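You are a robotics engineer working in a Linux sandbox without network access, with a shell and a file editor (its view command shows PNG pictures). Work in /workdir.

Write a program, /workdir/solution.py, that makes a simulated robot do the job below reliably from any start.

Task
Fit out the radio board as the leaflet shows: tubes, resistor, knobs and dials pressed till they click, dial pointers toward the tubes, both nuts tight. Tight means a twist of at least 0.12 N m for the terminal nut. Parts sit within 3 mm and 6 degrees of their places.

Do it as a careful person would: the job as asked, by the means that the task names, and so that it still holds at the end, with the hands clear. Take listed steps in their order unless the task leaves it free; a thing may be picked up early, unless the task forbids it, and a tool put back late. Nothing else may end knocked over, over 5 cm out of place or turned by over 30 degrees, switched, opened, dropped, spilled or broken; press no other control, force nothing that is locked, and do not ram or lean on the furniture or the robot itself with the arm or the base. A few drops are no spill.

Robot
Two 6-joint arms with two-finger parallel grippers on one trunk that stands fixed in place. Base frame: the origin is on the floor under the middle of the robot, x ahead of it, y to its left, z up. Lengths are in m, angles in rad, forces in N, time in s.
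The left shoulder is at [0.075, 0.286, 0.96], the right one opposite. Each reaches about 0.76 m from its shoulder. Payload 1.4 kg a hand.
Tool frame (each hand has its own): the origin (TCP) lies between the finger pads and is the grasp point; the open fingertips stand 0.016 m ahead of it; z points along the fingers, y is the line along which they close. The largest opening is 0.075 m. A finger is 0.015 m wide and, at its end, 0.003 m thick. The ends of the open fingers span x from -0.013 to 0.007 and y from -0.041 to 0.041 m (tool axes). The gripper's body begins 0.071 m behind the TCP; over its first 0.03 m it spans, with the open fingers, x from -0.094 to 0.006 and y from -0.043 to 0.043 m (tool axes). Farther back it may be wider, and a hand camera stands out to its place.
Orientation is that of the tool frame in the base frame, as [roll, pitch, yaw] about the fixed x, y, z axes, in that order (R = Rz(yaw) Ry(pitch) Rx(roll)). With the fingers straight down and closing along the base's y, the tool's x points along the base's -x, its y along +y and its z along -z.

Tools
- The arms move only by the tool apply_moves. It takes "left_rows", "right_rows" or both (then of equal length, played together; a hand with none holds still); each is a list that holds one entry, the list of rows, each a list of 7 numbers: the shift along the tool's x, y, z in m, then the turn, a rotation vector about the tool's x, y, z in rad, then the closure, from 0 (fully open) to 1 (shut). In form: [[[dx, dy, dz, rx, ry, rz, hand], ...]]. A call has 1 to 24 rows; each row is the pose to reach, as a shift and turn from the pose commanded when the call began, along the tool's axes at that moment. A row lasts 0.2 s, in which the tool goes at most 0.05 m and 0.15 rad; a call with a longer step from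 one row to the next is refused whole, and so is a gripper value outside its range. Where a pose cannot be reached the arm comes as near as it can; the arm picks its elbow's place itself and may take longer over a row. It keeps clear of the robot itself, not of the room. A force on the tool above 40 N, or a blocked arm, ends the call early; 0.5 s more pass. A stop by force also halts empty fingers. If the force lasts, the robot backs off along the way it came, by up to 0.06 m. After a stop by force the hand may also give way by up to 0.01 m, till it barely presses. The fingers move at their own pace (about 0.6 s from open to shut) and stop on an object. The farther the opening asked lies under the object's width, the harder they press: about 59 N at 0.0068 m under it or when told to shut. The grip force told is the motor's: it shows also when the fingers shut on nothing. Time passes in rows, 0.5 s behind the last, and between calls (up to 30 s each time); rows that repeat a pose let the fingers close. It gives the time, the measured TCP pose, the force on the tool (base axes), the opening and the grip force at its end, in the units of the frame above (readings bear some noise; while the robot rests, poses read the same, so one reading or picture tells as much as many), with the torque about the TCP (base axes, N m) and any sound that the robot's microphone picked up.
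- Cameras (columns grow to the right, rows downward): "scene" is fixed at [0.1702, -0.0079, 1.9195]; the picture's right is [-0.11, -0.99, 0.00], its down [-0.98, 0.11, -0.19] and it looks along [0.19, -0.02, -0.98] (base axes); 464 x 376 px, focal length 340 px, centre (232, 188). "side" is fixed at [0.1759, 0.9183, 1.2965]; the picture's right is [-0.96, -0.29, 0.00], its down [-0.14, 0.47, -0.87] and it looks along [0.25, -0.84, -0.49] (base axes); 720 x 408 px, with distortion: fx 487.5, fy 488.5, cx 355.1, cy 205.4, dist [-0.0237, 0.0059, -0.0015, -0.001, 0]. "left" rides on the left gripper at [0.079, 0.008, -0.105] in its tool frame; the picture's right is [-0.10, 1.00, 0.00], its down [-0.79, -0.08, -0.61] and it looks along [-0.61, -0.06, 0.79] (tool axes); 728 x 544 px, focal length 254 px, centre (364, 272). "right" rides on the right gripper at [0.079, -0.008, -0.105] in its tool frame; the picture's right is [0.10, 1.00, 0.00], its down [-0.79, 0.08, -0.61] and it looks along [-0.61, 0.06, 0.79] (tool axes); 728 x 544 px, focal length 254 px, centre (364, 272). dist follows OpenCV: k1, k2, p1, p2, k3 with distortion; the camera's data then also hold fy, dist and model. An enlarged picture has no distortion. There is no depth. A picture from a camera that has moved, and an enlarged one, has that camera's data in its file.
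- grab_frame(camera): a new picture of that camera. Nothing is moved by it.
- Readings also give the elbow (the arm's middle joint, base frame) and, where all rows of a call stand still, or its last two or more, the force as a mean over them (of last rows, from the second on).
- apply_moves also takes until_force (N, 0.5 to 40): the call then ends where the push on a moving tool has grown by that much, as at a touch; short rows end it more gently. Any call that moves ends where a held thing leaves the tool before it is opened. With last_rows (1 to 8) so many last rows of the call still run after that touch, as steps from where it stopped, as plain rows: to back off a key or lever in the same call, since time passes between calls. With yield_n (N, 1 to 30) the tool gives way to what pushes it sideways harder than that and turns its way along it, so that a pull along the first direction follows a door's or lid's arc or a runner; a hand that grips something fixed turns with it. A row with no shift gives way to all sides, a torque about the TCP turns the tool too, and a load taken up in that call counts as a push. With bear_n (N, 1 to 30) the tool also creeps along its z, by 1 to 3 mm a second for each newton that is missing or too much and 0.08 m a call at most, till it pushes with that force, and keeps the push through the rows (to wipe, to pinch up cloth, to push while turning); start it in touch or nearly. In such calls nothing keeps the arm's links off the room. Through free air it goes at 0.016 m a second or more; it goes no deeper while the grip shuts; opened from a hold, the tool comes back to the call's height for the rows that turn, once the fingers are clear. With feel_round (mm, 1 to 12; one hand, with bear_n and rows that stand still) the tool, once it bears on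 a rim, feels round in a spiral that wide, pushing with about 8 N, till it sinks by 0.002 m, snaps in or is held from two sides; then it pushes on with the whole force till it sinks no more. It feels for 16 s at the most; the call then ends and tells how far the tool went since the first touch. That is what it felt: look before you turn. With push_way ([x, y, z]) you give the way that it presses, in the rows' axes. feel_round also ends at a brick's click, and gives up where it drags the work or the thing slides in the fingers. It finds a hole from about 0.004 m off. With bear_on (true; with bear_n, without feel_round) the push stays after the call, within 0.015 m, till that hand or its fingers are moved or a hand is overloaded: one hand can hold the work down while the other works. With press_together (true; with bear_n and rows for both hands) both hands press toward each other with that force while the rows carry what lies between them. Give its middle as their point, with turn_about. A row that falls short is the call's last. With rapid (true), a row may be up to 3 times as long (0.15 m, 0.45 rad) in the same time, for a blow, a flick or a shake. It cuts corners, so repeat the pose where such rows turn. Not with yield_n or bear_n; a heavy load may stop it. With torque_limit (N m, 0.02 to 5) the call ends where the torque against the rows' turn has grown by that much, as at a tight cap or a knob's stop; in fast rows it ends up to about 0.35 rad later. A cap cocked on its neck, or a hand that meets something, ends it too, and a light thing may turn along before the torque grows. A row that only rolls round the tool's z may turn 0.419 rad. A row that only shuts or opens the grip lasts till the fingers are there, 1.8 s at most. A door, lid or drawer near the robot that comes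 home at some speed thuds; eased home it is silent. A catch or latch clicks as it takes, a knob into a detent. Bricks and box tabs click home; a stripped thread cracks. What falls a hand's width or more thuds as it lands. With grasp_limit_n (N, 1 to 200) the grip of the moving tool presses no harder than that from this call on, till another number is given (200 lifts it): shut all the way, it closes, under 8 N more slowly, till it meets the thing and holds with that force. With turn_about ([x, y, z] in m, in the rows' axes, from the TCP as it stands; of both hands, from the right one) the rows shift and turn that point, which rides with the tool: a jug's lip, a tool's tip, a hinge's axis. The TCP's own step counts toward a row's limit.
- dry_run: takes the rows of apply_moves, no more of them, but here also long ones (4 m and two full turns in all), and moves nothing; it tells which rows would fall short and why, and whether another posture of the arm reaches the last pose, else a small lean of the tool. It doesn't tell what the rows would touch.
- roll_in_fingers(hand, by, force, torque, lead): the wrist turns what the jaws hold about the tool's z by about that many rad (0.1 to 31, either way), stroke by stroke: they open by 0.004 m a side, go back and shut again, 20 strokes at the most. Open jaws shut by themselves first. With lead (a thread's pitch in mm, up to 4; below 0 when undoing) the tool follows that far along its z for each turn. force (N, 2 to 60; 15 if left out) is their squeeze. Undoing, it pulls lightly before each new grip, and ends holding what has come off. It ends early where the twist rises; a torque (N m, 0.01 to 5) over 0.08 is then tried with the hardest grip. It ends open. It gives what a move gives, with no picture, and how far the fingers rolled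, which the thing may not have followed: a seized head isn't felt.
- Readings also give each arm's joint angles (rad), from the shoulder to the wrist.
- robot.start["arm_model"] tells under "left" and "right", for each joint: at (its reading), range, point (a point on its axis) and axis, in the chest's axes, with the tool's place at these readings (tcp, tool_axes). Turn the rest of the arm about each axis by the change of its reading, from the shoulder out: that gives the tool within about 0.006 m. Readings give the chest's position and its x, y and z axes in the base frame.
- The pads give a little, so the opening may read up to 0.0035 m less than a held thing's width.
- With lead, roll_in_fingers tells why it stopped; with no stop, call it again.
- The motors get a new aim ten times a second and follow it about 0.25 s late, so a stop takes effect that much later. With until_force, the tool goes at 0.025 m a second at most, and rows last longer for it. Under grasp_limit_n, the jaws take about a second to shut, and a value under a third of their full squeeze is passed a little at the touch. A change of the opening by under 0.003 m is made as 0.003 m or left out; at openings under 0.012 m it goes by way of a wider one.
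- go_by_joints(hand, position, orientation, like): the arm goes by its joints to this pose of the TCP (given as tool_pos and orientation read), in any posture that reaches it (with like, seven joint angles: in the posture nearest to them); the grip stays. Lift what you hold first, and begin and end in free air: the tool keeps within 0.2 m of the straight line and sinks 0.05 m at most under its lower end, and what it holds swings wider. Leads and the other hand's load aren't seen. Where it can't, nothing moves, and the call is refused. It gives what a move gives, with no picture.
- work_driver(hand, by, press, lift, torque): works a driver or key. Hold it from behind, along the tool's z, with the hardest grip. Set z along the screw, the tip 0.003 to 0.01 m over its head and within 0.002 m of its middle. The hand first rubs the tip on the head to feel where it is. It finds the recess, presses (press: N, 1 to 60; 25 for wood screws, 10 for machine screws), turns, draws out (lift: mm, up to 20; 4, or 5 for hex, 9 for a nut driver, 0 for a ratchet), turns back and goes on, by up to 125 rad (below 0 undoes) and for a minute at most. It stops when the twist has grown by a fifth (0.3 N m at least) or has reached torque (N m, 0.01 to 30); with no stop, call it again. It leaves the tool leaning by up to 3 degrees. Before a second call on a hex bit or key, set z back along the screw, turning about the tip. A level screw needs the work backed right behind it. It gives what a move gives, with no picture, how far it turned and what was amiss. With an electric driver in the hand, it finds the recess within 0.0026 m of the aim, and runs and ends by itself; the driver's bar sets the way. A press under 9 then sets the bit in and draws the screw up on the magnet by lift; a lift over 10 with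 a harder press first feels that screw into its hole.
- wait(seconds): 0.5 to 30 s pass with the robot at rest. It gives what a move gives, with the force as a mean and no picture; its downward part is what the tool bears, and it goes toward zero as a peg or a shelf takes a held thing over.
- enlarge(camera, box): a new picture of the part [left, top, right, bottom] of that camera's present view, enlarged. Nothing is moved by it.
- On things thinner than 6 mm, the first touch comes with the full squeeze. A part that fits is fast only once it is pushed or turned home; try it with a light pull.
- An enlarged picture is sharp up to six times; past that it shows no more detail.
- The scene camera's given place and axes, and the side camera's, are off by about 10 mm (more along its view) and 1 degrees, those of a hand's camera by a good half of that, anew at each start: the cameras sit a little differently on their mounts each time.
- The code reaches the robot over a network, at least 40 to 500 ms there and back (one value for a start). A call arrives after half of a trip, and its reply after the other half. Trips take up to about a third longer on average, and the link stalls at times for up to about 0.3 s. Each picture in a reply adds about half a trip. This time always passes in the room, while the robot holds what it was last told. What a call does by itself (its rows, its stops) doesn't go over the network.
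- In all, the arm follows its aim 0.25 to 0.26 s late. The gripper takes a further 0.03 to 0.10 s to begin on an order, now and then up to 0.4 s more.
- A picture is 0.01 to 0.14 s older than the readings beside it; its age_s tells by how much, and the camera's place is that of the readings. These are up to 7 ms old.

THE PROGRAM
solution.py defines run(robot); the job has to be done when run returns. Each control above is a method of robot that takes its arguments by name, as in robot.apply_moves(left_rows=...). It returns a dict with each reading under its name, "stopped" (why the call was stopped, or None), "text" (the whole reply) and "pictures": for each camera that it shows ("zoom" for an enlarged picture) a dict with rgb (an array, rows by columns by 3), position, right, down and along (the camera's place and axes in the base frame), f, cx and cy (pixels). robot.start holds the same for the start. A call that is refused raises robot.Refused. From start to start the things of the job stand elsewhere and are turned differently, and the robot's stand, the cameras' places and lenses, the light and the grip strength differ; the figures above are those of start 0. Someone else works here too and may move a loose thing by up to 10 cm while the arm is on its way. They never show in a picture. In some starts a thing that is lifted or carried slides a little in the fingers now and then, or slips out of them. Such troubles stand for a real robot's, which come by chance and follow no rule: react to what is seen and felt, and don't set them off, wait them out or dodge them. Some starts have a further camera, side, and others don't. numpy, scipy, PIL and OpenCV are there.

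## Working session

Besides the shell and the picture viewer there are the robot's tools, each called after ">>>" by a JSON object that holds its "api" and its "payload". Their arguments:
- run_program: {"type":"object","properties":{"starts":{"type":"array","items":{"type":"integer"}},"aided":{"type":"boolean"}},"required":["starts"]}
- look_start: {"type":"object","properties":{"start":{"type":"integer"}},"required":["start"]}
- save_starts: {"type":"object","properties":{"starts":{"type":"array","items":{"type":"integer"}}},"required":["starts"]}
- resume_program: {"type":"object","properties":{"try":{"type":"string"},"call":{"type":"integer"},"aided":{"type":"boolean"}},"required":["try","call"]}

Start 0 reads:
time_s: 0.0
left_tool_pos: [0.2643, 0.0658, 0.9658]
left_orientation: [-3.131, -0.002, 3.138]
left_wrist_force: [-0.8, -1.2, -0.4]
left_ft_torque: [-0.04, 0.01, 0.01]
left_width: 0.075
left_gripper_force: 0.0
left_joint angles: [0.752, 0.258, 0.0, 1.588, 1.288, 1.562, 0.749]
left_elbow: [0.1239, 0.24, 1.2151]
right_tool_pos: [0.2459, -0.4804, 0.9634]
right_orientation: [-3.124, -0.005, 3.14]
right_wrist_force: [0.3, -0.1, -0.4]
right_ft_torque: [-0.03, 0.0, 0.02]
right_width: 0.075
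right_gripper_force: 0.0
right_joint angles: [-0.654, 0.073, 0.0, 1.817, 1.244, 1.588, -0.654]
right_elbow: [0.0911, -0.3238, 1.223]
chest position: [0.0002, -0.0, 0.96]
chest axes: [[1.0, -0.0004, 0.0], [0.0004, 1.0, 0.0], [0.0, 0.0, 1.0]]
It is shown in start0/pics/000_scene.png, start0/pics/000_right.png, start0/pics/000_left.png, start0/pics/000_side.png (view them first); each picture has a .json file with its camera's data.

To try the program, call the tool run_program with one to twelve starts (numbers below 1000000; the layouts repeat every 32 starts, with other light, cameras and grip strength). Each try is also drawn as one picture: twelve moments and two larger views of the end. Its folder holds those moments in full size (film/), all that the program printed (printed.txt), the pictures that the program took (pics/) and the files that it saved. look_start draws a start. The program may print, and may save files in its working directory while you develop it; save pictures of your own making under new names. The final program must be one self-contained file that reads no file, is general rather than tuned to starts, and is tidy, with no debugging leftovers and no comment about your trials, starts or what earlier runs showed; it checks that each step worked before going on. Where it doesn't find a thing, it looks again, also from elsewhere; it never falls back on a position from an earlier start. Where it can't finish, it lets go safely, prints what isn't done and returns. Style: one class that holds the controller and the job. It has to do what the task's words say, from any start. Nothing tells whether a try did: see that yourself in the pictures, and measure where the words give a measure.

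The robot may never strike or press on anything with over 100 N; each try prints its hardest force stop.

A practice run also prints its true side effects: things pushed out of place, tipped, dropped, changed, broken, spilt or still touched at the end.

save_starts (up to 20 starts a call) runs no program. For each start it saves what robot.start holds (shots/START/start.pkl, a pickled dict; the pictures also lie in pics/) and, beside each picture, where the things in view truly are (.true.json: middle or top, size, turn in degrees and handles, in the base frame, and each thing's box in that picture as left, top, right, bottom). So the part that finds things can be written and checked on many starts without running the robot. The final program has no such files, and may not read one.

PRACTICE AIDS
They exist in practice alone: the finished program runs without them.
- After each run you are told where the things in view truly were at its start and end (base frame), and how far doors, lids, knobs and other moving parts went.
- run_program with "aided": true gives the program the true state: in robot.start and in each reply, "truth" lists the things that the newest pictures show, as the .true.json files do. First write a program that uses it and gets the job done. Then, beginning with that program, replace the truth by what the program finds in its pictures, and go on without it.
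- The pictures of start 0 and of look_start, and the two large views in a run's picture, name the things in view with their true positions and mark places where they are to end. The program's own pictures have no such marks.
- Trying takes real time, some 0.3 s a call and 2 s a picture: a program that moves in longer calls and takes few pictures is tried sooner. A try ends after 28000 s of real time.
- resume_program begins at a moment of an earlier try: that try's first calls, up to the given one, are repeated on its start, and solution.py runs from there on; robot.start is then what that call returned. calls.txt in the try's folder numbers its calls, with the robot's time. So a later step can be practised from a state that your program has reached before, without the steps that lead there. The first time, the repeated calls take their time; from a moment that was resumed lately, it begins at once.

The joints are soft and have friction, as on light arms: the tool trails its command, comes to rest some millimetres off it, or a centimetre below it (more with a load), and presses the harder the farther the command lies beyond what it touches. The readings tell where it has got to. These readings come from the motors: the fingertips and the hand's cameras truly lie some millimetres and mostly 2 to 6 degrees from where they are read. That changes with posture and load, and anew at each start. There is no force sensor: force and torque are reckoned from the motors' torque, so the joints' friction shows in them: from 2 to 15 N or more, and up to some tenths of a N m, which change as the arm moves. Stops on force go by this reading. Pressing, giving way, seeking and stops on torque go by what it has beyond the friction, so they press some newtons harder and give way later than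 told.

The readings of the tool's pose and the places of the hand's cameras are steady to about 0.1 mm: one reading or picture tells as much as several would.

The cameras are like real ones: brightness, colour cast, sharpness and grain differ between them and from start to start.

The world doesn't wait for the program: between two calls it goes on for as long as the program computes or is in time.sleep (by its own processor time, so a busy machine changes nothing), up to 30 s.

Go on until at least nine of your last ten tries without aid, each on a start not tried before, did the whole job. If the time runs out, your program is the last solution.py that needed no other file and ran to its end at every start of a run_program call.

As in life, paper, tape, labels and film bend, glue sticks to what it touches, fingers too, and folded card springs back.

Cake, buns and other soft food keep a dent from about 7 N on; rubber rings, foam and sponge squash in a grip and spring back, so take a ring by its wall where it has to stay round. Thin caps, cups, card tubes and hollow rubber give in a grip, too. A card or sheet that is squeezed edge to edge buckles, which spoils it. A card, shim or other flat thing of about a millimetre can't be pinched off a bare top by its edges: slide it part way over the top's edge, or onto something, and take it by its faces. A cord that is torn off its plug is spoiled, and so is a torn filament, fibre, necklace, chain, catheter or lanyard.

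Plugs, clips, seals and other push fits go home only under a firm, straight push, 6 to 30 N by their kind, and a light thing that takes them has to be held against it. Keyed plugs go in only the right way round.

```bash
cd /workdir; ls -laR . | head -50; nproc; free -g; python3 -c "import numpy, scipy, cv2, PIL, sys; print(sys.version, numpy.__version__, scipy.__version__, cv2.__version__, PIL.__version__)"; pip list 2>/dev/null
```

```text
.:
total 16
drwxr-xr-x  4 agent agent 4096 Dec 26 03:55 .
drwxr-xr-x 22 root  root  4096 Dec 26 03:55 ..
drwxr-xr-x  2 agent agent 4096 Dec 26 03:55 pics
drwxr-xr-x  3 agent agent 4096 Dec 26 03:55 start0

./pics:
total 8
drwxr-xr-x 2 agent agent 4096 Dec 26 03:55 .
drwxr-xr-x 4 agent agent 4096 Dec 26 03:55 ..

./start0:
total 12
drwxr-xr-x 3 agent agent 4096 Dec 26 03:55 .
drwxr-xr-x 4 agent agent 4096 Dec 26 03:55 ..
drwxr-xr-x 2 agent agent 4096 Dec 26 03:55 pics

./start0/pics:
total 1628
drwxr-xr-x 2 agent agent   4096 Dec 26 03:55 .
drwxr-xr-x 3 agent agent   4096 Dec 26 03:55 ..
-rw-r--r-- 1 agent agent    199 Jan  1  1970 000_left.json
-rw-r--r-- 1 agent agent 540649 Jan  1  1970 000_left.png
-rw-r--r-- 1 agent agent    200 Jan  1  1970 000_right.json
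-rw-r--r-- 1 agent agent 462450 Jan  1  1970 000_right.png
-rw-r--r-- 1 agent agent    199 Jan  1  1970 000_scene.json
-rw-r--r-- 1 agent agent 251516 Jan  1  1970 000_scene.png
-rw-r--r-- 1 agent agent    278 Jan  1  1970 000_side.json
-rw-r--r-- 1 agent agent 380931 Jan  1  1970 000_side.png
2
               total        used        free      shared  buff/cache   available
Mem:               3           0           3           0           0           3
Swap:              0           0           0
3.13.15 (main, Aug  5 2026, 12:25:43) [GCC 15.3.0] 2.3.5 1.16.1 4.12.0 12.3.0
```

View /workdir/start0/pics/000_scene.png

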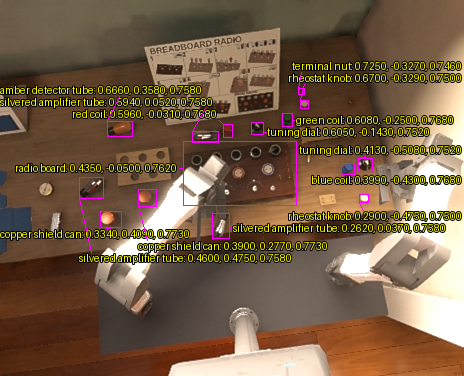

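View /workdir/start0/pics/000_right.png

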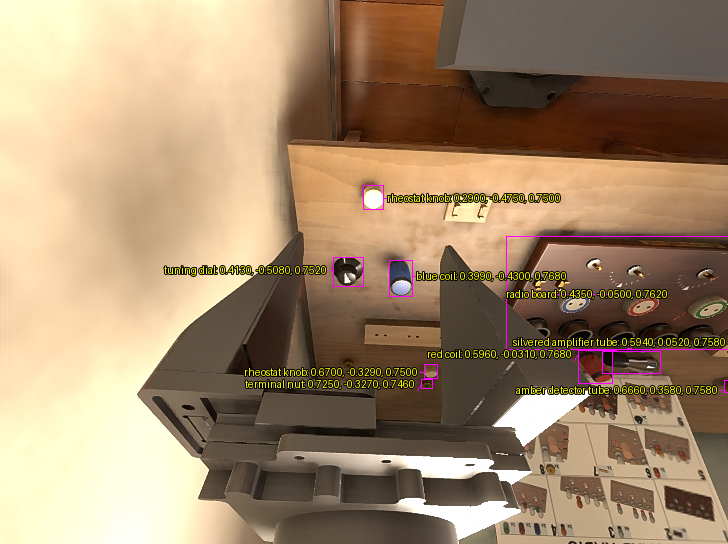

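View /workdir/start0/pics/000_left.png

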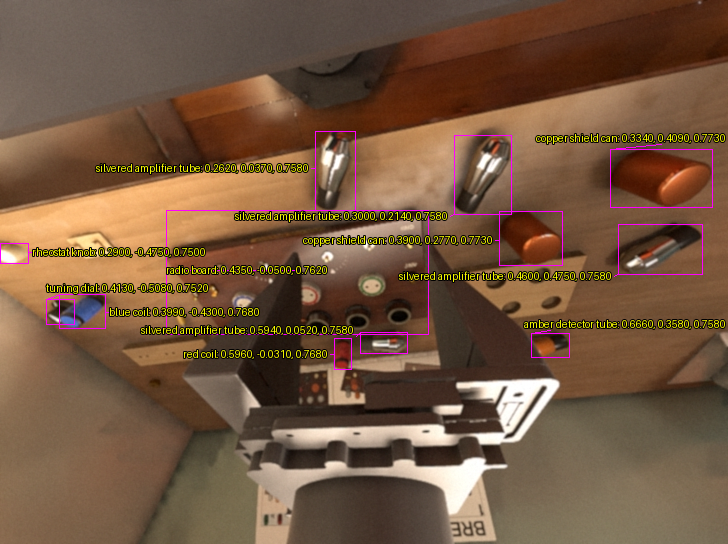

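View /workdir/start0/pics/000_side.png

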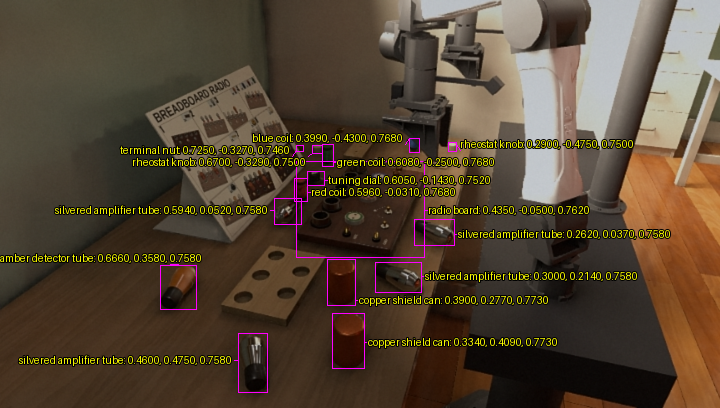

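>>> {"api": "save_starts", "payload": {"starts": [0,1,2,3,4,5,6,7,8,9,10,11,12,13,14,15]}}

```text
shots/0: start.pkl, pics/000_scene.true.json, pics/000_right.true.json, pics/000_left.true.json, pics/000_side.true.json
shots/1: start.pkl, pics/000_scene.true.json, pics/000_right.true.json, pics/000_left.true.json, pics/000_side.true.json
shots/2: start.pkl, pics/000_scene.true.json, pics/000_right.true.json, pics/000_left.true.json, pics/000_side.true.json
shots/3: start.pkl, pics/000_scene.true.json, pics/000_right.true.json, pics/000_left.true.json, pics/000_side.true.json
shots/4: start.pkl, pics/000_scene.true.json, pics/000_right.true.json, pics/000_left.true.json, pics/000_side.true.json
shots/5: start.pkl, pics/000_scene.true.json, pics/000_right.true.json, pics/000_left.true.json, pics/000_side.true.json
shots/6: start.pkl, pics/000_scene.true.json, pics/000_right.true.json, pics/000_left.true.json, pics/000_side.true.json
shots/7: start.pkl, pics/000_scene.true.json, pics/000_right.true.json, pics/000_left.true.json, pics/000_side.true.json
shots/8: start.pkl, pics/000_scene.true.json, pics/000_right.true.json, pics/000_left.true.json, pics/000_side.true.json
shots/9: start.pkl, pics/000_scene.true.json, pics/000_right.true.json, pics/000_left.true.json, pics/000_side.true.json
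shots/10: start.pkl, pics/000_scene.true.json, pics/000_right.true.json, pics/000_left.true.json, pics/000_side.true.json
shots/11: start.pkl, pics/000_scene.true.json, pics/000_right.true.json, pics/000_left.true.json, pics/000_side.true.json
shots/12: start.pkl, pics/000_scene.true.json, pics/000_right.true.json, pics/000_left.true.json, pics/000_side.true.json
shots/13: start.pkl, pics/000_scene.true.json, pics/000_right.true.json, pics/000_left.true.json, pics/000_side.true.json
shots/14: start.pkl, pics/000_scene.true.json, pics/000_right.true.json, pics/000_left.true.json, pics/000_side.true.json
shots/15: start.pkl, pics/000_scene.true.json, pics/000_right.true.json, pics/000_left.true.json, pics/000_side.true.json
```

```bash
cd /workdir; cat start0/pics/*.json; ls -R shots | head -40
```

```text
{"position": [0.1852, 0.0759, 1.0701], "right": [0.1008, 0.9949, -0.0111], "down": [0.7872, -0.073, 0.6124], "along": [0.6084, -0.0705, -0.7905], "f": 254.0, "cx": 364.0, "cy": 272.0, "age_s": 0.133}{"position": [0.1685, -0.4872, 1.0676], "right": [-0.0962, 0.9952, -0.0171], "down": [0.7903, 0.0867, 0.6066], "along": [0.6052, 0.0448, -0.7948], "f": 254.0, "cx": 364.0, "cy": 272.0, "age_s": 0.134}{"position": [0.1702, -0.0079, 1.9195], "right": [-0.1093, -0.994, 0.0], "down": [-0.9758, 0.1073, -0.1904], "along": [0.1893, -0.0208, -0.9817], "f": 339.8, "cx": 232.0, "cy": 188.0, "age_s": 0.133}{"position": [0.1759, 0.9183, 1.2965], "right": [-0.9567, -0.2911, 0.0], "down": [-0.1417, 0.4656, -0.8736], "along": [0.2543, -0.8357, -0.4867], "f": 487.5, "cx": 355.1, "cy": 205.4, "fy": 488.5, "dist": [-0.0237, 0.0059, -0.0015, -0.001, 0], "model": "radial", "age_s": 0.126}shots:
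0
1
10
11
12
13
14
15
2
3
4
5
6
7
8
9

shots/0:
pics
start.pkl

shots/0/pics:
000_left.json
000_left.png
000_left.true.json
000_right.json
000_right.png
000_right.true.json
000_scene.json
000_scene.png
000_scene.true.json
000_side.json
000_side.png
000_side.true.json

shots/1:
pics
start.pkl
```

```bash
cd /workdir; python3 -c "
import pickle, json
s=pickle.load(open('shots/0/start.pkl','rb'))
for k,v in s.items():
    if k=='pictures':
        for c,p in v.items(): print(c,{a:(b if a!='rgb' else b.shape) for a,b in p.items()})
    else: print(k,repr(v)[:3000])
"
python3 -c "
import json
d=json.load(open('shots/0/pics/000_scene.true.json'))
print(type(d))
for t in (d if isinstance(d,list) else d.items()): print(t)
"
```

```text
stopped None
text 'time_s: 0.0\nleft_tool_pos: [0.2643, 0.0658, 0.9658]\nleft_orientation: [-3.131, -0.002, 3.138]\nleft_wrist_force: [-0.8, -1.2, -0.4]\nleft_ft_torque: [-0.04, 0.01, 0.01]\nleft_width: 0.075\nleft_gripper_force: 0.0\nleft_joint angles: [0.752, 0.258, 0.0, 1.588, 1.288, 1.562, 0.749]\nleft_elbow: [0.1239, 0.24, 1.2151]\nright_tool_pos: [0.2459, -0.4804, 0.9634]\nright_orientation: [-3.124, -0.005, 3.14]\nright_wrist_force: [0.3, -0.1, -0.4]\nright_ft_torque: [-0.03, 0.0, 0.02]\nright_width: 0.075\nright_gripper_force: 0.0\nright_joint angles: [-0.654, 0.073, 0.0, 1.817, 1.244, 1.588, -0.654]\nright_elbow: [0.0911, -0.3238, 1.223]\nchest position: [0.0002, -0.0, 0.96]\nchest axes: [[1.0, -0.0004, 0.0], [0.0004, 1.0, 0.0], [0.0, 0.0, 1.0]]'
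time_s 0.0
left_tool_pos [0.2643, 0.0658, 0.9658]
left_orientation [-3.131, -0.002, 3.138]
left_wrist_force [-0.8, -1.2, -0.4]
left_ft_torque [-0.04, 0.01, 0.01]
left_width 0.075
left_gripper_force 0.0
left_joint angles [0.752, 0.258, 0.0, 1.588, 1.288, 1.562, 0.749]
left_elbow [0.1239, 0.24, 1.2151]
right_tool_pos [0.2459, -0.4804, 0.9634]
right_orientation [-3.124, -0.005, 3.14]
right_wrist_force [0.3, -0.1, -0.4]
right_ft_torque [-0.03, 0.0, 0.02]
right_width 0.075
right_gripper_force 0.0
right_joint angles [-0.654, 0.073, 0.0, 1.817, 1.244, 1.588, -0.654]
right_elbow [0.0911, -0.3238, 1.223]
chest position [0.0002, -0.0, 0.96]
chest axes [[1.0, -0.0004, 0.0], [0.0004, 1.0, 0.0], [0.0, 0.0, 1.0]]
scene {'position': array([ 0.1702, -0.0079,  1.9195]), 'right': array([-0.1093, -0.994 ,  0.    ]), 'down': array([-0.9758,  0.1073, -0.1904]), 'along': array([ 0.1893, -0.0208, -0.9817]), 'f': 339.8, 'cx': 232.0, 'cy': 188.0, 'age_s': 0.133, 'rgb': (376, 464, 3)}
right {'position': array([ 0.1685, -0.4872,  1.0676]), 'right': array([-0.0962,  0.9952, -0.0171]), 'down': array([0.7903, 0.0867, 0.6066]), 'along': array([ 0.6052,  0.0448, -0.7948]), 'f': 254.0, 'cx': 364.0, 'cy': 272.0, 'age_s': 0.134, 'rgb': (544, 728, 3)}
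left {'position': array([0.1852, 0.0759, 1.0701]), 'right': array([ 0.1008,  0.9949, -0.0111]), 'down': array([ 0.7872, -0.073 ,  0.6124]), 'along': array([ 0.6084, -0.0705, -0.7905]), 'f': 254.0, 'cx': 364.0, 'cy': 272.0, 'age_s': 0.133, 'rgb': (544, 728, 3)}
side {'position': array([0.1759, 0.9183, 1.2965]), 'right': array([-0.9567, -0.2911,  0.    ]), 'down': array([-0.1417,  0.4656, -0.8736]), 'along': array([ 0.2543, -0.8357, -0.4867]), 'f': 487.5, 'cx': 355.1, 'cy': 205.4, 'fy': 488.5, 'dist': array([-0.0237,  0.0059, -0.0015, -0.001 ,  0.    ]), 'model': 'radial', 'age_s': 0.126, 'rgb': (408, 720, 3)}
arm_model {'left': {'at': [0.75189, 0.25901, 0.0, 1.58877, 1.28735, 1.5619, 0.7491], 'range': [[-2.58309, 3.01942], [-1.53589, 2.05949], [0.0, 0.0], [0.03491, 3.05433], [-1.53589, 1.53589], [0.03491, 3.10669], [-2.05949, 2.05949]], 'point': [[0.06, 0.3, -0.0409], [0.0746, 0.2863, 0.0], [0.0746, 0.2863, 0.0], [0.124, 0.2401, 0.2552], [0.3081, 0.068, 0.2459], [0.3373, 0.0407, 0.1722], [0.3084, 0.0673, 0.1366]], 'axis': [[0.0, 0.0, -1.0], [0.683, 0.7304, 0.0], [0.0, 0.0, 0.0], [0.683, 0.7304, 0.0], [0.683, 0.7304, 0.0], [0.7304, -0.683, 0.0065], [0.0013, 0.0109, 0.9999]], 'slides': [False, False, False, False, False, False, False], 'tcp': [0.2642, 0.066, 0.0057], 'tool_axes': [[-1.0, 0.0028, 0.0013], [0.0028, 0.9999, -0.0109], [-0.0013, -0.0109, -0.9999]]}, 'right': {'at': [-0.6552, 0.07365, 0.0, 1.81671, 1.24512, 1.58808, -0.65415], 'range': [[-2.58309, 3.01942], [-1.53589, 2.05949], [0.0, 0.0], [0.03491, 3.05433], [-1.53589, 1.53589], [0.03491, 3.10669], [-2.05949, 2.05949]], 'point': [[0.06, -0.3, -0.0409], [0.0759, -0.3122, 0.0], [0.0759, -0.3122, 0.0], [0.0913, -0.324, 0.2633], [0.2906, -0.4772, 0.2433], [0.3223, -0.5016, 0.1695], [0.2908, -0.4781, 0.134]], 'axis':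 [[0.0, 0.0, 1.0], [0.6093, 0.7929, 0.0], [0.0, 0.0, 0.0], [0.6093, 0.7929, 0.0], [0.6093, 0.7929, 0.0], [-0.7929, 0.6093, -0.0061], [-0.0056, -0.0174, -0.9998]], 'slides': [False, False, False, False, False, False, False], 'tcp': [0.246, -0.4803, 0.0033], 'tool_axes': [[-1.0, 0.0011, 0.0056], [0.001, 0.9999, -0.0174], [-0.0056, -0.0174, -0.9998]]}}
<class 'dict'>
('time_s', 0.0)
('things', [{'name': 'radio board', 'centre': [0.435, -0.05, 0.762], 'size': [0.38, 0.2, 0.044], 'yaw': -90.0, 'tilt': 0, 'foot_top_z': [0.74, 0.784], 'box': [183, 141, 296, 205]}, {'name': 'green coil', 'centre': [0.608, -0.25, 0.768], 'size': [0.03, 0.03, 0.056], 'yaw': -116.0, 'tilt': 0, 'foot_top_z': [0.74, 0.796], 'box': [282, 113, 292, 126]}, {'name': 'red coil', 'centre': [0.596, -0.031, 0.768], 'size': [0.03, 0.03, 0.056], 'yaw': 5.0, 'tilt': 0, 'foot_top_z': [0.74, 0.796], 'box': [223, 124, 232, 137]}, {'name': 'blue coil', 'centre': [0.399, -0.43, 0.768], 'size': [0.03, 0.03, 0.056], 'yaw': -20.0, 'tilt': 0, 'foot_top_z': [0.74, 0.796], 'box': [341, 163, 354, 174]}, {'name': 'copper shield can', 'centre': [0.334, 0.409, 0.773], 'size': [0.049, 0.049, 0.066], 'yaw': -88.0, 'tilt': 0, 'foot_top_z': [0.74, 0.806], 'box': [100, 211, 121, 227]}, {'name': 'copper shield can', 'centre': [0.39, 0.277, 0.773], 'size': [0.049, 0.049, 0.066], 'yaw': -152.0, 'tilt': 0, 'foot_top_z': [0.74, 0.806], 'box': [138, 189, 156, 206]}, {'name': 'silvered amplifier tube', 'centre': [0.594, 0.052, 0.758], 'size': [0.038, 0.038, 0.09], 'yaw': -160.0, 'tilt': 86, 'foot_top_z': [0.732, 0.784], 'box': [192, 131, 218, 142]}, {'name': 'silvered amplifier tube', 'centre': [0.3, 0.214, 0.758], 'size': [0.038, 0.038, 0.09], 'yaw': -92.0, 'tilt': 86, 'foot_top_z': [0.732, 0.784]}, {'name': 'silvered amplifier tube', 'centre':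 [0.46, 0.475, 0.758], 'size': [0.038, 0.038, 0.09], 'yaw': 54.0, 'tilt': 86, 'foot_top_z': [0.732, 0.784], 'box': [79, 177, 103, 198]}, {'name': 'amber detector tube', 'centre': [0.666, 0.358, 0.758], 'size': [0.038, 0.038, 0.09], 'yaw': 30.0, 'tilt': 86, 'foot_top_z': [0.732, 0.784], 'box': [107, 121, 132, 136]}, {'name': 'silvered amplifier tube', 'centre': [0.262, 0.037, 0.758], 'size': [0.038, 0.038, 0.09], 'yaw': -97.0, 'tilt': 86, 'foot_top_z': [0.732, 0.784], 'box': [212, 213, 229, 238]}, {'name': 'tuning dial', 'centre': [0.605, -0.143, 0.752], 'size': [0.048, 0.048, 0.024], 'yaw': 125.0, 'tilt': 0, 'foot_top_z': [0.74, 0.764], 'box': [251, 122, 263, 134]}, {'name': 'tuning dial', 'centre': [0.413, -0.508, 0.752], 'size': [0.048, 0.048, 0.024], 'yaw': 104.0, 'tilt': 0, 'foot_top_z': [0.74, 0.764], 'box': [358, 158, 372, 171]}, {'name': 'rheostat knob', 'centre': [0.67, -0.329, 0.75], 'size': [0.025, 0.025, 0.02], 'yaw': -115.0, 'tilt': 0, 'foot_top_z': [0.74, 0.759], 'box': [300, 100, 308, 108]}, {'name': 'rheostat knob', 'centre': [0.29, -0.475, 0.75], 'size': [0.025, 0.025, 0.02], 'yaw': -32.0, 'tilt': 0, 'foot_top_z': [0.74, 0.759], 'box': [359, 194, 368, 202]}, {'name': 'terminal nut', 'centre': [0.725, -0.327, 0.746], 'size': [0.023, 0.023, 0.013], 'yaw': -146.0, 'tilt': 0, 'foot_top_z': [0.74, 0.753], 'box': [298, 88, 304, 94]}])
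```

```bash
cd /workdir; cat > solution.py <<'EOF'
import numpy as np
def run(robot):
    r = robot.enlarge(camera="scene", box=[140, 28, 285, 130])
    print(r["text"])
    print({k: v for k, v in r["pictures"]["zoom"].items() if k != "rgb"}, r["pictures"]["zoom"]["rgb"].shape)
    robot.enlarge(camera="scene", box=[140, 28, 215, 90])
    robot.enlarge(camera="scene", box=[205, 28, 280, 90])
    robot.enlarge(camera="scene", box=[145, 70, 220, 132])
    robot.enlarge(camera="scene", box=[210, 65, 285, 127])
    robot.enlarge(camera="scene", box=[180, 130, 305, 215])
    robot.enlarge(camera="side", box=[140, 60, 310, 250])
    robot.enlarge(camera="right", box=[500, 230, 728, 380])
    robot.enlarge(camera="right", box=[500, 380, 728, 544])
    robot.enlarge(camera="scene", box=[0, 0, 464, 376])
EOF
```

```text
(no output)
```

>>> {"api": "run_program", "payload": {"starts": [0], "aided": true}}

```text
start 0: the program ran to its end; ended at 7 s after 10 calls; force stops 0; side effects: none; picture: runs/002_start0/film.png
truly, at the start (base frame, m): radio board middle [0.435, -0.05, 0.762], turned -90.0 degrees; green coil middle [0.608, -0.25, 0.768], turned -116.0 degrees; red coil middle [0.596, -0.031, 0.768], turned 5.0 degrees; blue coil middle [0.399, -0.43, 0.768], turned -20.0 degrees; copper shield can middle [0.334, 0.409, 0.773], turned -88.0 degrees; copper shield can middle [0.39, 0.277, 0.773], turned -152.0 degrees; silvered amplifier tube middle [0.594, 0.052, 0.758], turned -160.0 degrees; silvered amplifier tube middle [0.3, 0.214, 0.758], turned -92.0 degrees; silvered amplifier tube middle [0.46, 0.475, 0.758], turned 54.0 degrees; amber detector tube middle [0.666, 0.358, 0.758], turned 30.0 degrees; silvered amplifier tube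 middle [0.262, 0.037, 0.758], turned -97.0 degrees; tuning dial middle [0.605, -0.143, 0.752], turned 125.0 degrees; tuning dial middle [0.413, -0.508, 0.752], turned 104.0 degrees; rheostat knob middle [0.67, -0.329, 0.75], turned -115.0 degrees; rheostat knob middle [0.29, -0.475, 0.75], turned -32.0 degrees; terminal nut middle [0.725, -0.327, 0.746], turned -146.0 degrees
truly, at the end (base frame, m): radio board middle [0.435, -0.05, 0.762], turned -90.0 degrees; green coil middle [0.608, -0.25, 0.768], turned -116.0 degrees; red coil middle [0.596, -0.031, 0.768], turned 5.0 degrees; blue coil middle [0.399, -0.43, 0.768], turned -20.0 degrees; copper shield can middle [0.334, 0.409, 0.773], turned -88.0 degrees; copper shield can middle [0.39, 0.277, 0.773], turned -152.0 degrees; silvered amplifier tube middle [0.594, 0.052, 0.758], turned -160.0 degrees; silvered amplifier tube middle [0.3, 0.214, 0.758], turned -92.0 degrees; silvered amplifier tube middle [0.46, 0.475, 0.758], turned 54.0 degrees; amber detector tube middle [0.666, 0.358, 0.758], turned 30.0 degrees; silvered amplifier tube middle [0.262, 0.037, 0.758], turned -97.0 degrees; tuning dial middle [0.605, -0.143, 0.752], turned 125.0 degrees; tuning dial middle [0.413, -0.508, 0.752], turned 104.0 degrees; rheostat knob middle [0.67, -0.329, 0.75], turned -115.0 degrees; rheostat knob middle [0.29, -0.475, 0.75], turned -32.0 degrees; terminal nut middle [0.725, -0.327, 0.746], turned -146.0 degrees
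3.20 times; it has an f, cx and cy of its own
{'position': array([ 0.1702, -0.0079,  1.9195]), 'right': array([-0.1093, -0.994 ,  0.    ]), 'down': array([-0.9758,  0.1073, -0.1904]), 'along': array([ 0.1893, -0.0208, -0.9817]), 'f': 1087.3, 'cx': 294.4, 'cy': 536.8, 'age_s': 0.123} (376, 464, 3)
```

```bash
cd /workdir; ls runs/002_start0 runs/002_start0/*; cat runs/002_start0/calls.txt
```

```text
runs/002_start0/calls.txt
runs/002_start0/film.png
runs/002_start0/printed.txt
runs/002_start0/solution.py

runs/002_start0:
calls.txt
film
film.png
pics
printed.txt
solution.py

runs/002_start0/film:
00_0s.png
01_0s.png
02_0s.png
03_5s.png
04_5s.png
05_5s.png
06_5s.png
07_5s.png
08_5s.png
09_7s.png
10_7s.png
11_7s.png

runs/002_start0/pics:
000_left.json
000_left.png
000_right.json
000_right.png
000_scene.json
000_scene.png
000_side.json
000_side.png
001_zoom.json
001_zoom.png
002_zoom.json
002_zoom.png
003_zoom.json
003_zoom.png
004_zoom.json
004_zoom.png
005_zoom.json
005_zoom.png
006_zoom.json
006_zoom.png
007_zoom.json
007_zoom.png
008_zoom.json
008_zoom.png
009_zoom.json
009_zoom.png
011_zoom.json
011_zoom.png
1 0.3 s enlarge
2 1.0 s enlarge
3 1.6 s enlarge
4 2.2 s enlarge
5 2.9 s enlarge
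6 3.6 s enlarge
7 4.2 s enlarge
8 4.8 s enlarge
9 5.5 s enlarge
10 6.1 s enlarge
```

View /workdir/runs/002_start0/film.png

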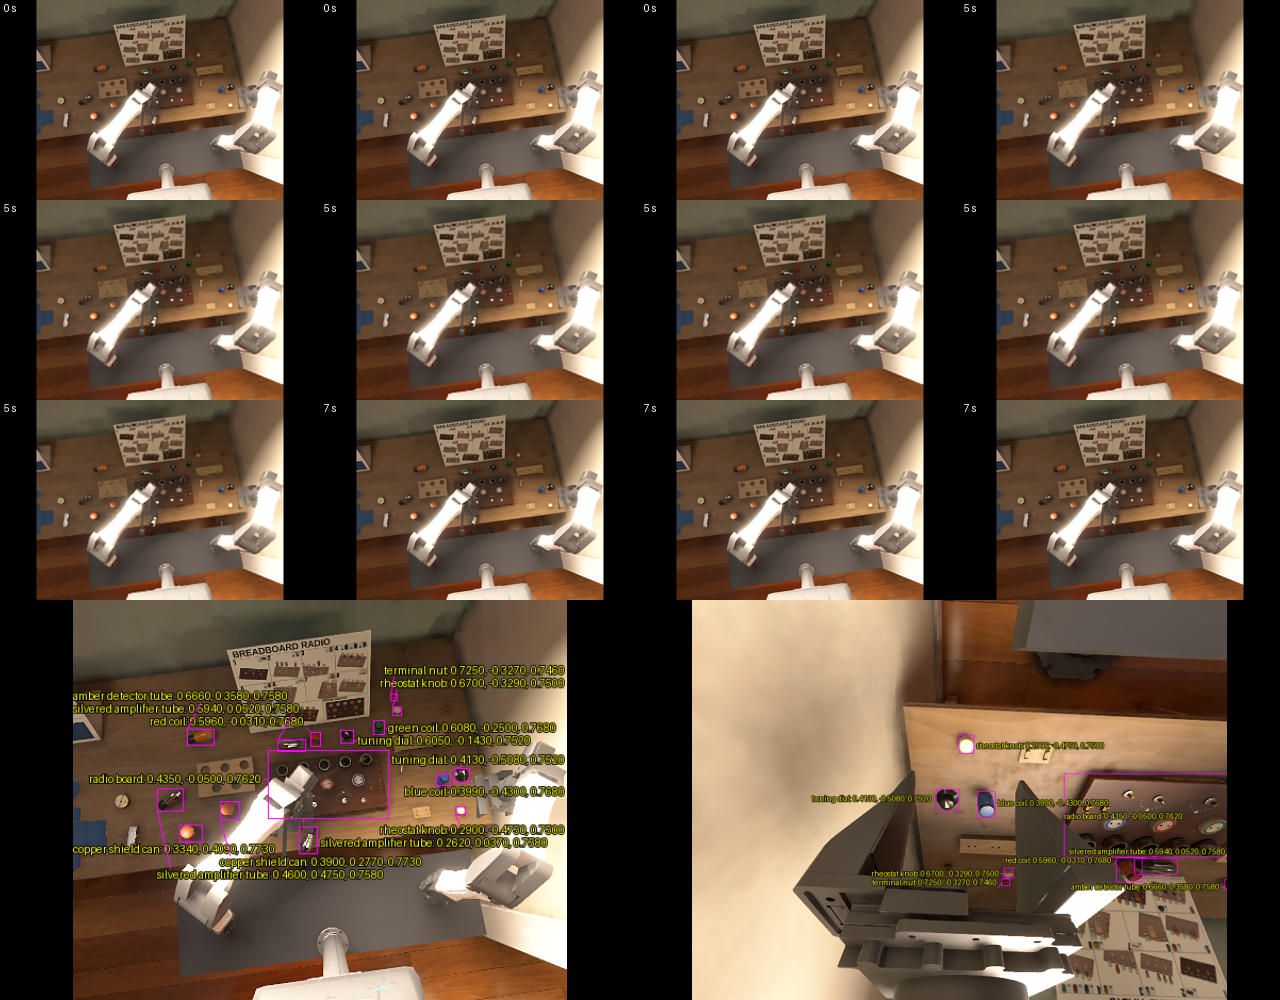

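```bash
cd /workdir; mkdir -p tmp; cat > mont.py <<'EOF'
import sys
from PIL import Image, ImageDraw
def mont(files, out, cols=2, scale=1.0, label=False):
    ims=[Image.open(f).convert('RGB') if isinstance(f,str) else Image.fromarray(f) for f in files]
    ims=[i.resize((int(i.width*scale),int(i.height*scale)),Image.LANCZOS) for i in ims]
    w=max(i.width for i in ims);h=max(i.height for i in ims)
    rows=(len(ims)+cols-1)//cols
    M=Image.new('RGB',(w*cols,h*rows))
    for k,i in enumerate(ims):
        if label and isinstance(files[k],str): ImageDraw.Draw(i).text((2,2),files[k].split('/')[-1],fill=(0,255,0))
        M.paste(i,((k%cols)*w,(k//cols)*h))
    M.save(out)
if __name__=='__main__':
    mont(sys.argv[4:],sys.argv[1],int(sys.argv[2]),float(sys.argv[3]),True)
EOF
P=runs/002_start0/pics; python3 mont.py tmp/a.png 2 1.6 $P/002_zoom.png $P/003_zoom.png $P/004_zoom.png $P/005_zoom.png;  python3 mont.py tmp/b.png 2 1.0 $P/006_zoom.png $P/007_zoom.png $P/008_zoom.png $P/009_zoom.png
```

```text
(no output)
```

View /workdir/tmp/a.png

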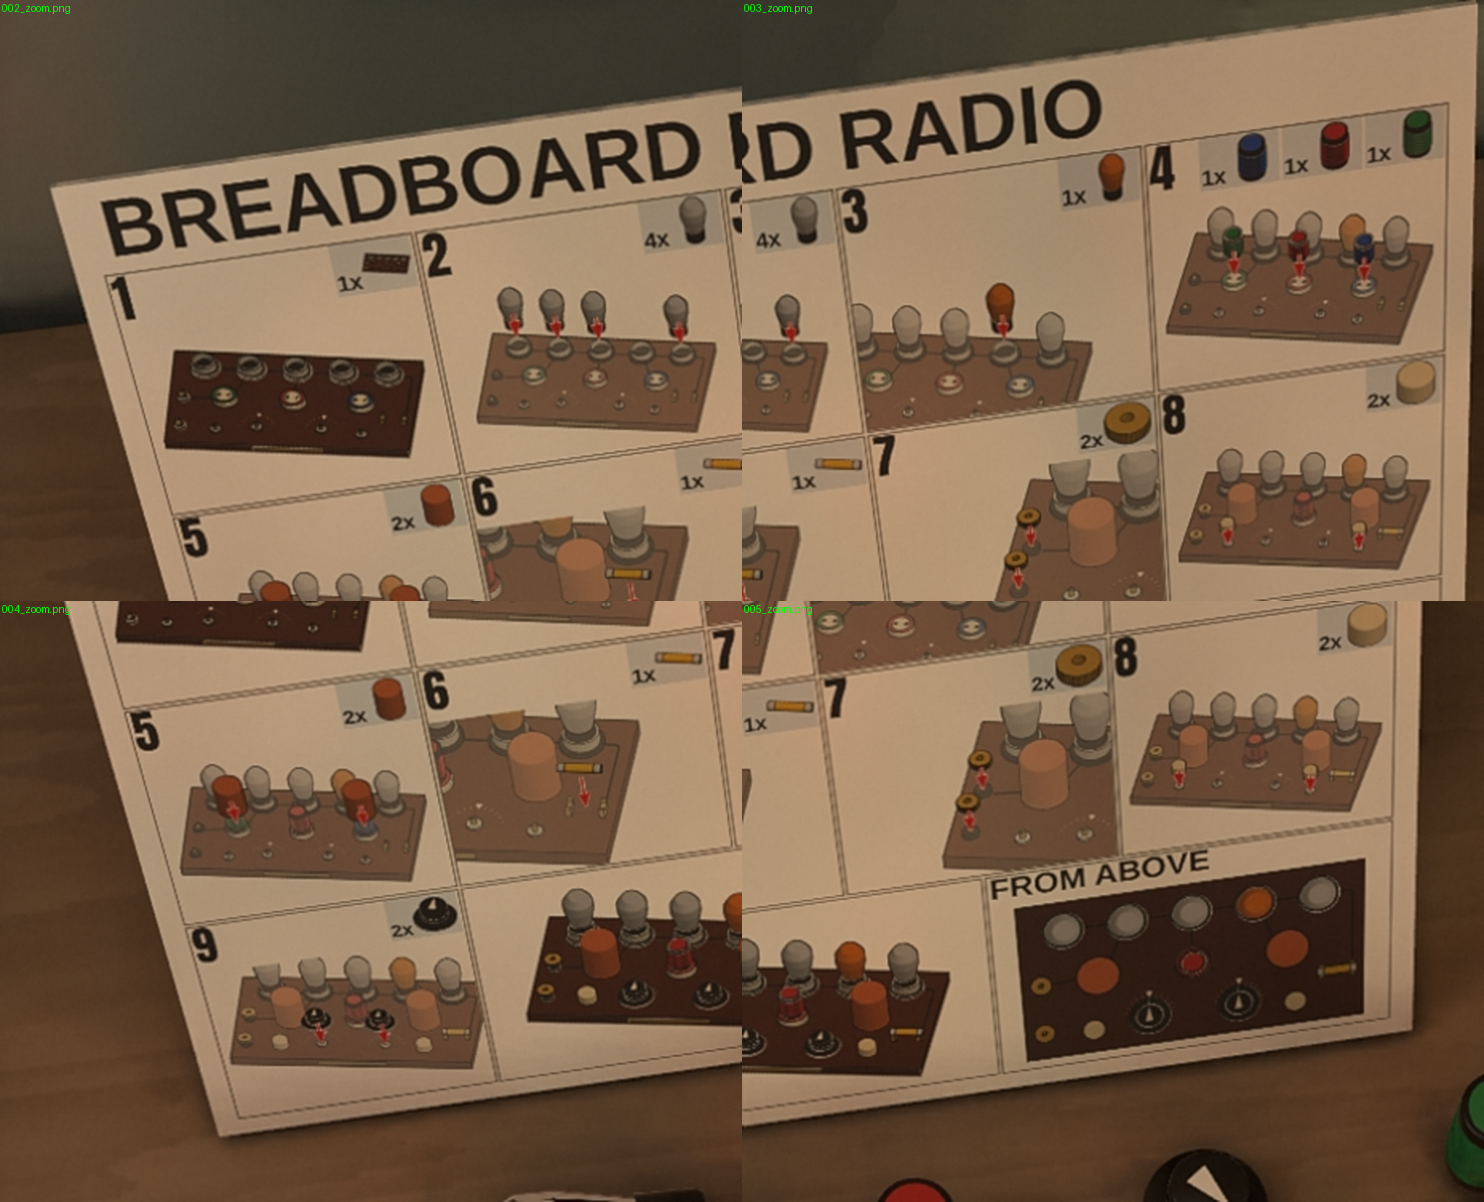

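View /workdir/tmp/b.png

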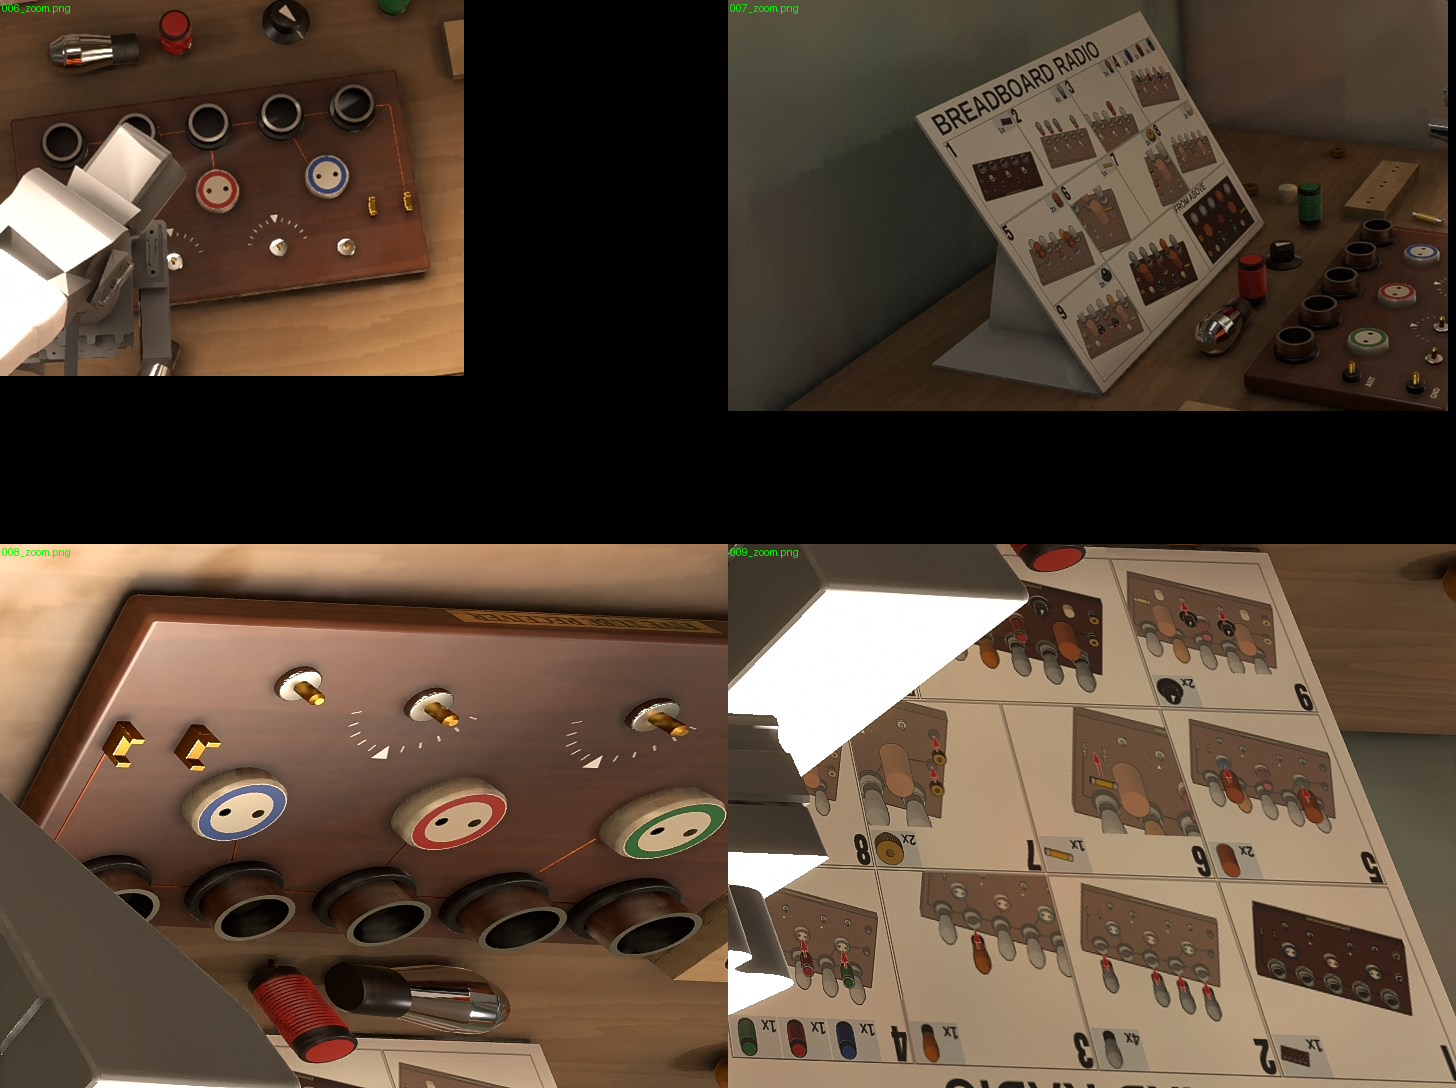

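>>> {"api": "save_starts", "payload": {"starts": [16,17,18,19]}}

```text
shots/16: start.pkl, pics/000_scene.true.json, pics/000_right.true.json, pics/000_left.true.json, pics/000_side.true.json
shots/17: start.pkl, pics/000_scene.true.json, pics/000_right.true.json, pics/000_left.true.json, pics/000_side.true.json
shots/18: start.pkl, pics/000_scene.true.json, pics/000_right.true.json, pics/000_left.true.json, pics/000_side.true.json
shots/19: start.pkl, pics/000_scene.true.json, pics/000_right.true.json, pics/000_left.true.json, pics/000_side.true.json
```

```bash
cd /workdir; python3 - <<'EOF'
import pickle
from mont import mont
ims=[pickle.load(open(f'shots/{i}/start.pkl','rb'))['pictures']['scene']['rgb'] for i in range(12)]
mont(ims,'tmp/a.png',4,1.0)
import json,numpy as np
for i in range(20):
    s=pickle.load(open(f'shots/{i}/start.pkl','rb'))
    p=s['pictures']
    print(i,list(p), p['scene']['position'],p['scene']['along'],p['scene']['f'],p['scene']['rgb'].shape, p['left']['f'],p['right']['f'],p['left']['rgb'].shape, s['left_tool_pos'],s['right_tool_pos'], s['chest position'])
EOF
```

```text
0 ['scene', 'right', 'left', 'side'] [ 0.1702 -0.0079  1.9195] [ 0.1893 -0.0208 -0.9817] 339.8 (376, 464, 3) 254.0 254.0 (544, 728, 3) [0.2643, 0.0658, 0.9658] [0.2459, -0.4804, 0.9634] [0.0002, -0.0, 0.96]
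1 ['scene', 'right', 'left', 'side'] [0.7592 0.1005 1.8764] [-0.1543 -0.134  -0.9789] 385.5 (376, 464, 3) 254.0 254.0 (544, 728, 3) [0.3204, 0.1003, 0.9648] [0.3629, -0.2382, 0.9647] [-0.0002, -0.0, 0.9599]
2 ['scene', 'right', 'left', 'side'] [0.1503 0.0286 1.9594] [ 0.2005 -0.0607 -0.9778] 388.8 (376, 464, 3) 254.0 254.0 (544, 728, 3) [0.2679, 0.0502, 0.9654] [0.2411, -0.487, 1.0111] [-0.0, -0.0001, 0.9602]
3 ['scene', 'right', 'left', 'side'] [ 0.1307 -0.0104  1.9078] [ 0.201   0.0946 -0.975 ] 357.3 (376, 464, 3) 254.0 254.0 (544, 728, 3) [0.2818, 0.1791, 1.0228] [0.2819, -0.4392, 0.9954] [-0.0, 0.0001, 0.9599]
4 ['scene', 'right', 'left', 'side'] [0.7413 1.0357 1.9306] [-0.197  -0.6141 -0.7643] 419.6 (376, 464, 3) 254.0 254.0 (544, 728, 3) [0.3063, 0.1319, 0.9664] [0.36, -0.2394, 0.9657] [-0.0001, -0.0, 0.96]
5 ['scene', 'right', 'left', 'side'] [ 0.1471 -0.2481  1.8559] [ 0.264   0.2219 -0.9387] 358.2 (376, 464, 3) 254.0 254.0 (544, 728, 3) [0.2708, 0.4501, 0.9632] [0.2932, -0.1607, 0.986] [-0.0002, -0.0001, 0.9601]
6 ['scene', 'right', 'left', 'side'] [0.149  0.109  1.9085] [ 0.1676 -0.0651 -0.9837] 372.6 (376, 464, 3) 254.0 254.0 (544, 728, 3) [0.2891, 0.419, 0.963] [0.3499, -0.2409, 0.965] [-0.0001, 0.0002, 0.9601]
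7 ['scene', 'right', 'left', 'side'] [ 0.289  -0.0063  1.9332] [ 0.1612 -0.0731 -0.9842] 397.6 (376, 464, 3) 254.0 254.0 (544, 728, 3) [0.2667, 0.0614, 0.9657] [0.2425, -0.4815, 0.9989] [-0.0, -0.0001, 0.9601]
8 ['scene', 'right', 'left', 'side'] [ 0.2085 -0.108   1.8813] [ 0.1652  0.1405 -0.9762] 340.7 (376, 464, 3) 254.0 254.0 (544, 728, 3) [0.2463, 0.4796, 0.964] [0.2629, -0.0672, 0.965] [0.0, -0.0, 0.9601]
9 ['scene', 'right', 'left', 'side'] [0.3086 0.0547 1.9365] [ 0.1122 -0.0373 -0.993 ] 389.3 (376, 464, 3) 254.0 254.0 (544, 728, 3) [0.2832, 0.4306, 0.9633] [0.2825, -0.1787, 1.004] [0.0, 0.0001, 0.9599]
10 ['scene', 'right', 'left', 'side'] [ 0.8417 -0.456   1.7485] [-0.4195  0.3601 -0.8333] 369.5 (376, 464, 3) 254.0 254.0 (544, 728, 3) [0.325, 0.0848, 0.9646] [0.3211, -0.2286, 0.9961] [0.0002, 0.0001, 0.96]
11 ['scene', 'right', 'left', 'side'] [ 0.1068 -0.0343  1.8774] [ 0.2594  0.0616 -0.9638] 372.6 (376, 464, 3) 254.0 254.0 (544, 728, 3) [0.2615, 0.462, 0.9647] [0.2585, -0.4632, 0.9642] [0.0001, 0.0001, 0.96]
12 ['scene', 'right', 'left', 'side'] [ 0.413  -0.2064  1.9556] [ 0.0219  0.1407 -0.9898] 352.8 (376, 464, 3) 254.0 254.0 (544, 728, 3) [0.2657, 0.0611, 0.9654] [0.3056, -0.2507, 0.9962] [0.0001, -0.0, 0.96]
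13 ['scene', 'right', 'left', 'side'] [ 0.1894 -0.0297  1.8848] [ 0.3141  0.1029 -0.9438] 413.4 (376, 464, 3) 254.0 254.0 (544, 728, 3) [0.271, 0.4482, 0.9636] [0.3071, -0.1293, 0.9648] [0.0, -0.0, 0.9599]
14 ['scene', 'right', 'left', 'side'] [0.8224 0.2086 2.2357] [-0.1913 -0.0781 -0.9784] 516.5 (376, 464, 3) 254.0 254.0 (544, 728, 3) [0.3037, 0.1368, 0.9656] [0.2687, -0.0536, 0.9651] [-0.0002, -0.0001, 0.96]
15 ['scene', 'right', 'left', 'side'] [ 0.4685 -0.3004  1.9209] [-0.0213  0.1263 -0.9918] 358.7 (376, 464, 3) 254.0 254.0 (544, 728, 3) [0.274, -0.0053, 0.9657] [0.2762, -0.3233, 0.9645] [-0.0, -0.0001, 0.9599]
16 ['scene', 'right', 'left', 'side'] [ 0.3418 -0.0628  1.9449] [-0.0018  0.112  -0.9937] 315.3 (376, 464, 3) 254.0 254.0 (544, 728, 3) [0.3073, 0.1292, 0.9664] [0.2743, -0.4464, 0.9644] [0.0001, 0.0, 0.9599]
17 ['scene', 'right', 'left', 'side'] [ 0.3346 -0.2078  1.9554] [-0.0567  0.1513 -0.9869] 349.3 (376, 464, 3) 254.0 254.0 (544, 728, 3) [0.2758, 0.4373, 0.995] [0.303, -0.1411, 0.9657] [-0.0001, 0.0002, 0.9601]
18 ['scene', 'right', 'left', 'side'] [ 0.4785 -0.1873  1.9216] [-0.0016  0.1206 -0.9927] 321.5 (376, 464, 3) 254.0 254.0 (544, 728, 3) [0.273, 0.0345, 0.9654] [0.3232, -0.2273, 1.0303] [-0.0, 0.0001, 0.9599]
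19 ['scene', 'right', 'left', 'side'] [-0.0878  0.0732  2.1644] [ 0.3573 -0.0457 -0.9329] 483.5 (376, 464, 3) 254.0 254.0 (544, 728, 3) [0.297, 0.1483, 0.969] [0.262, -0.4613, 0.9641] [-0.0001, 0.0002, 0.9601]
```

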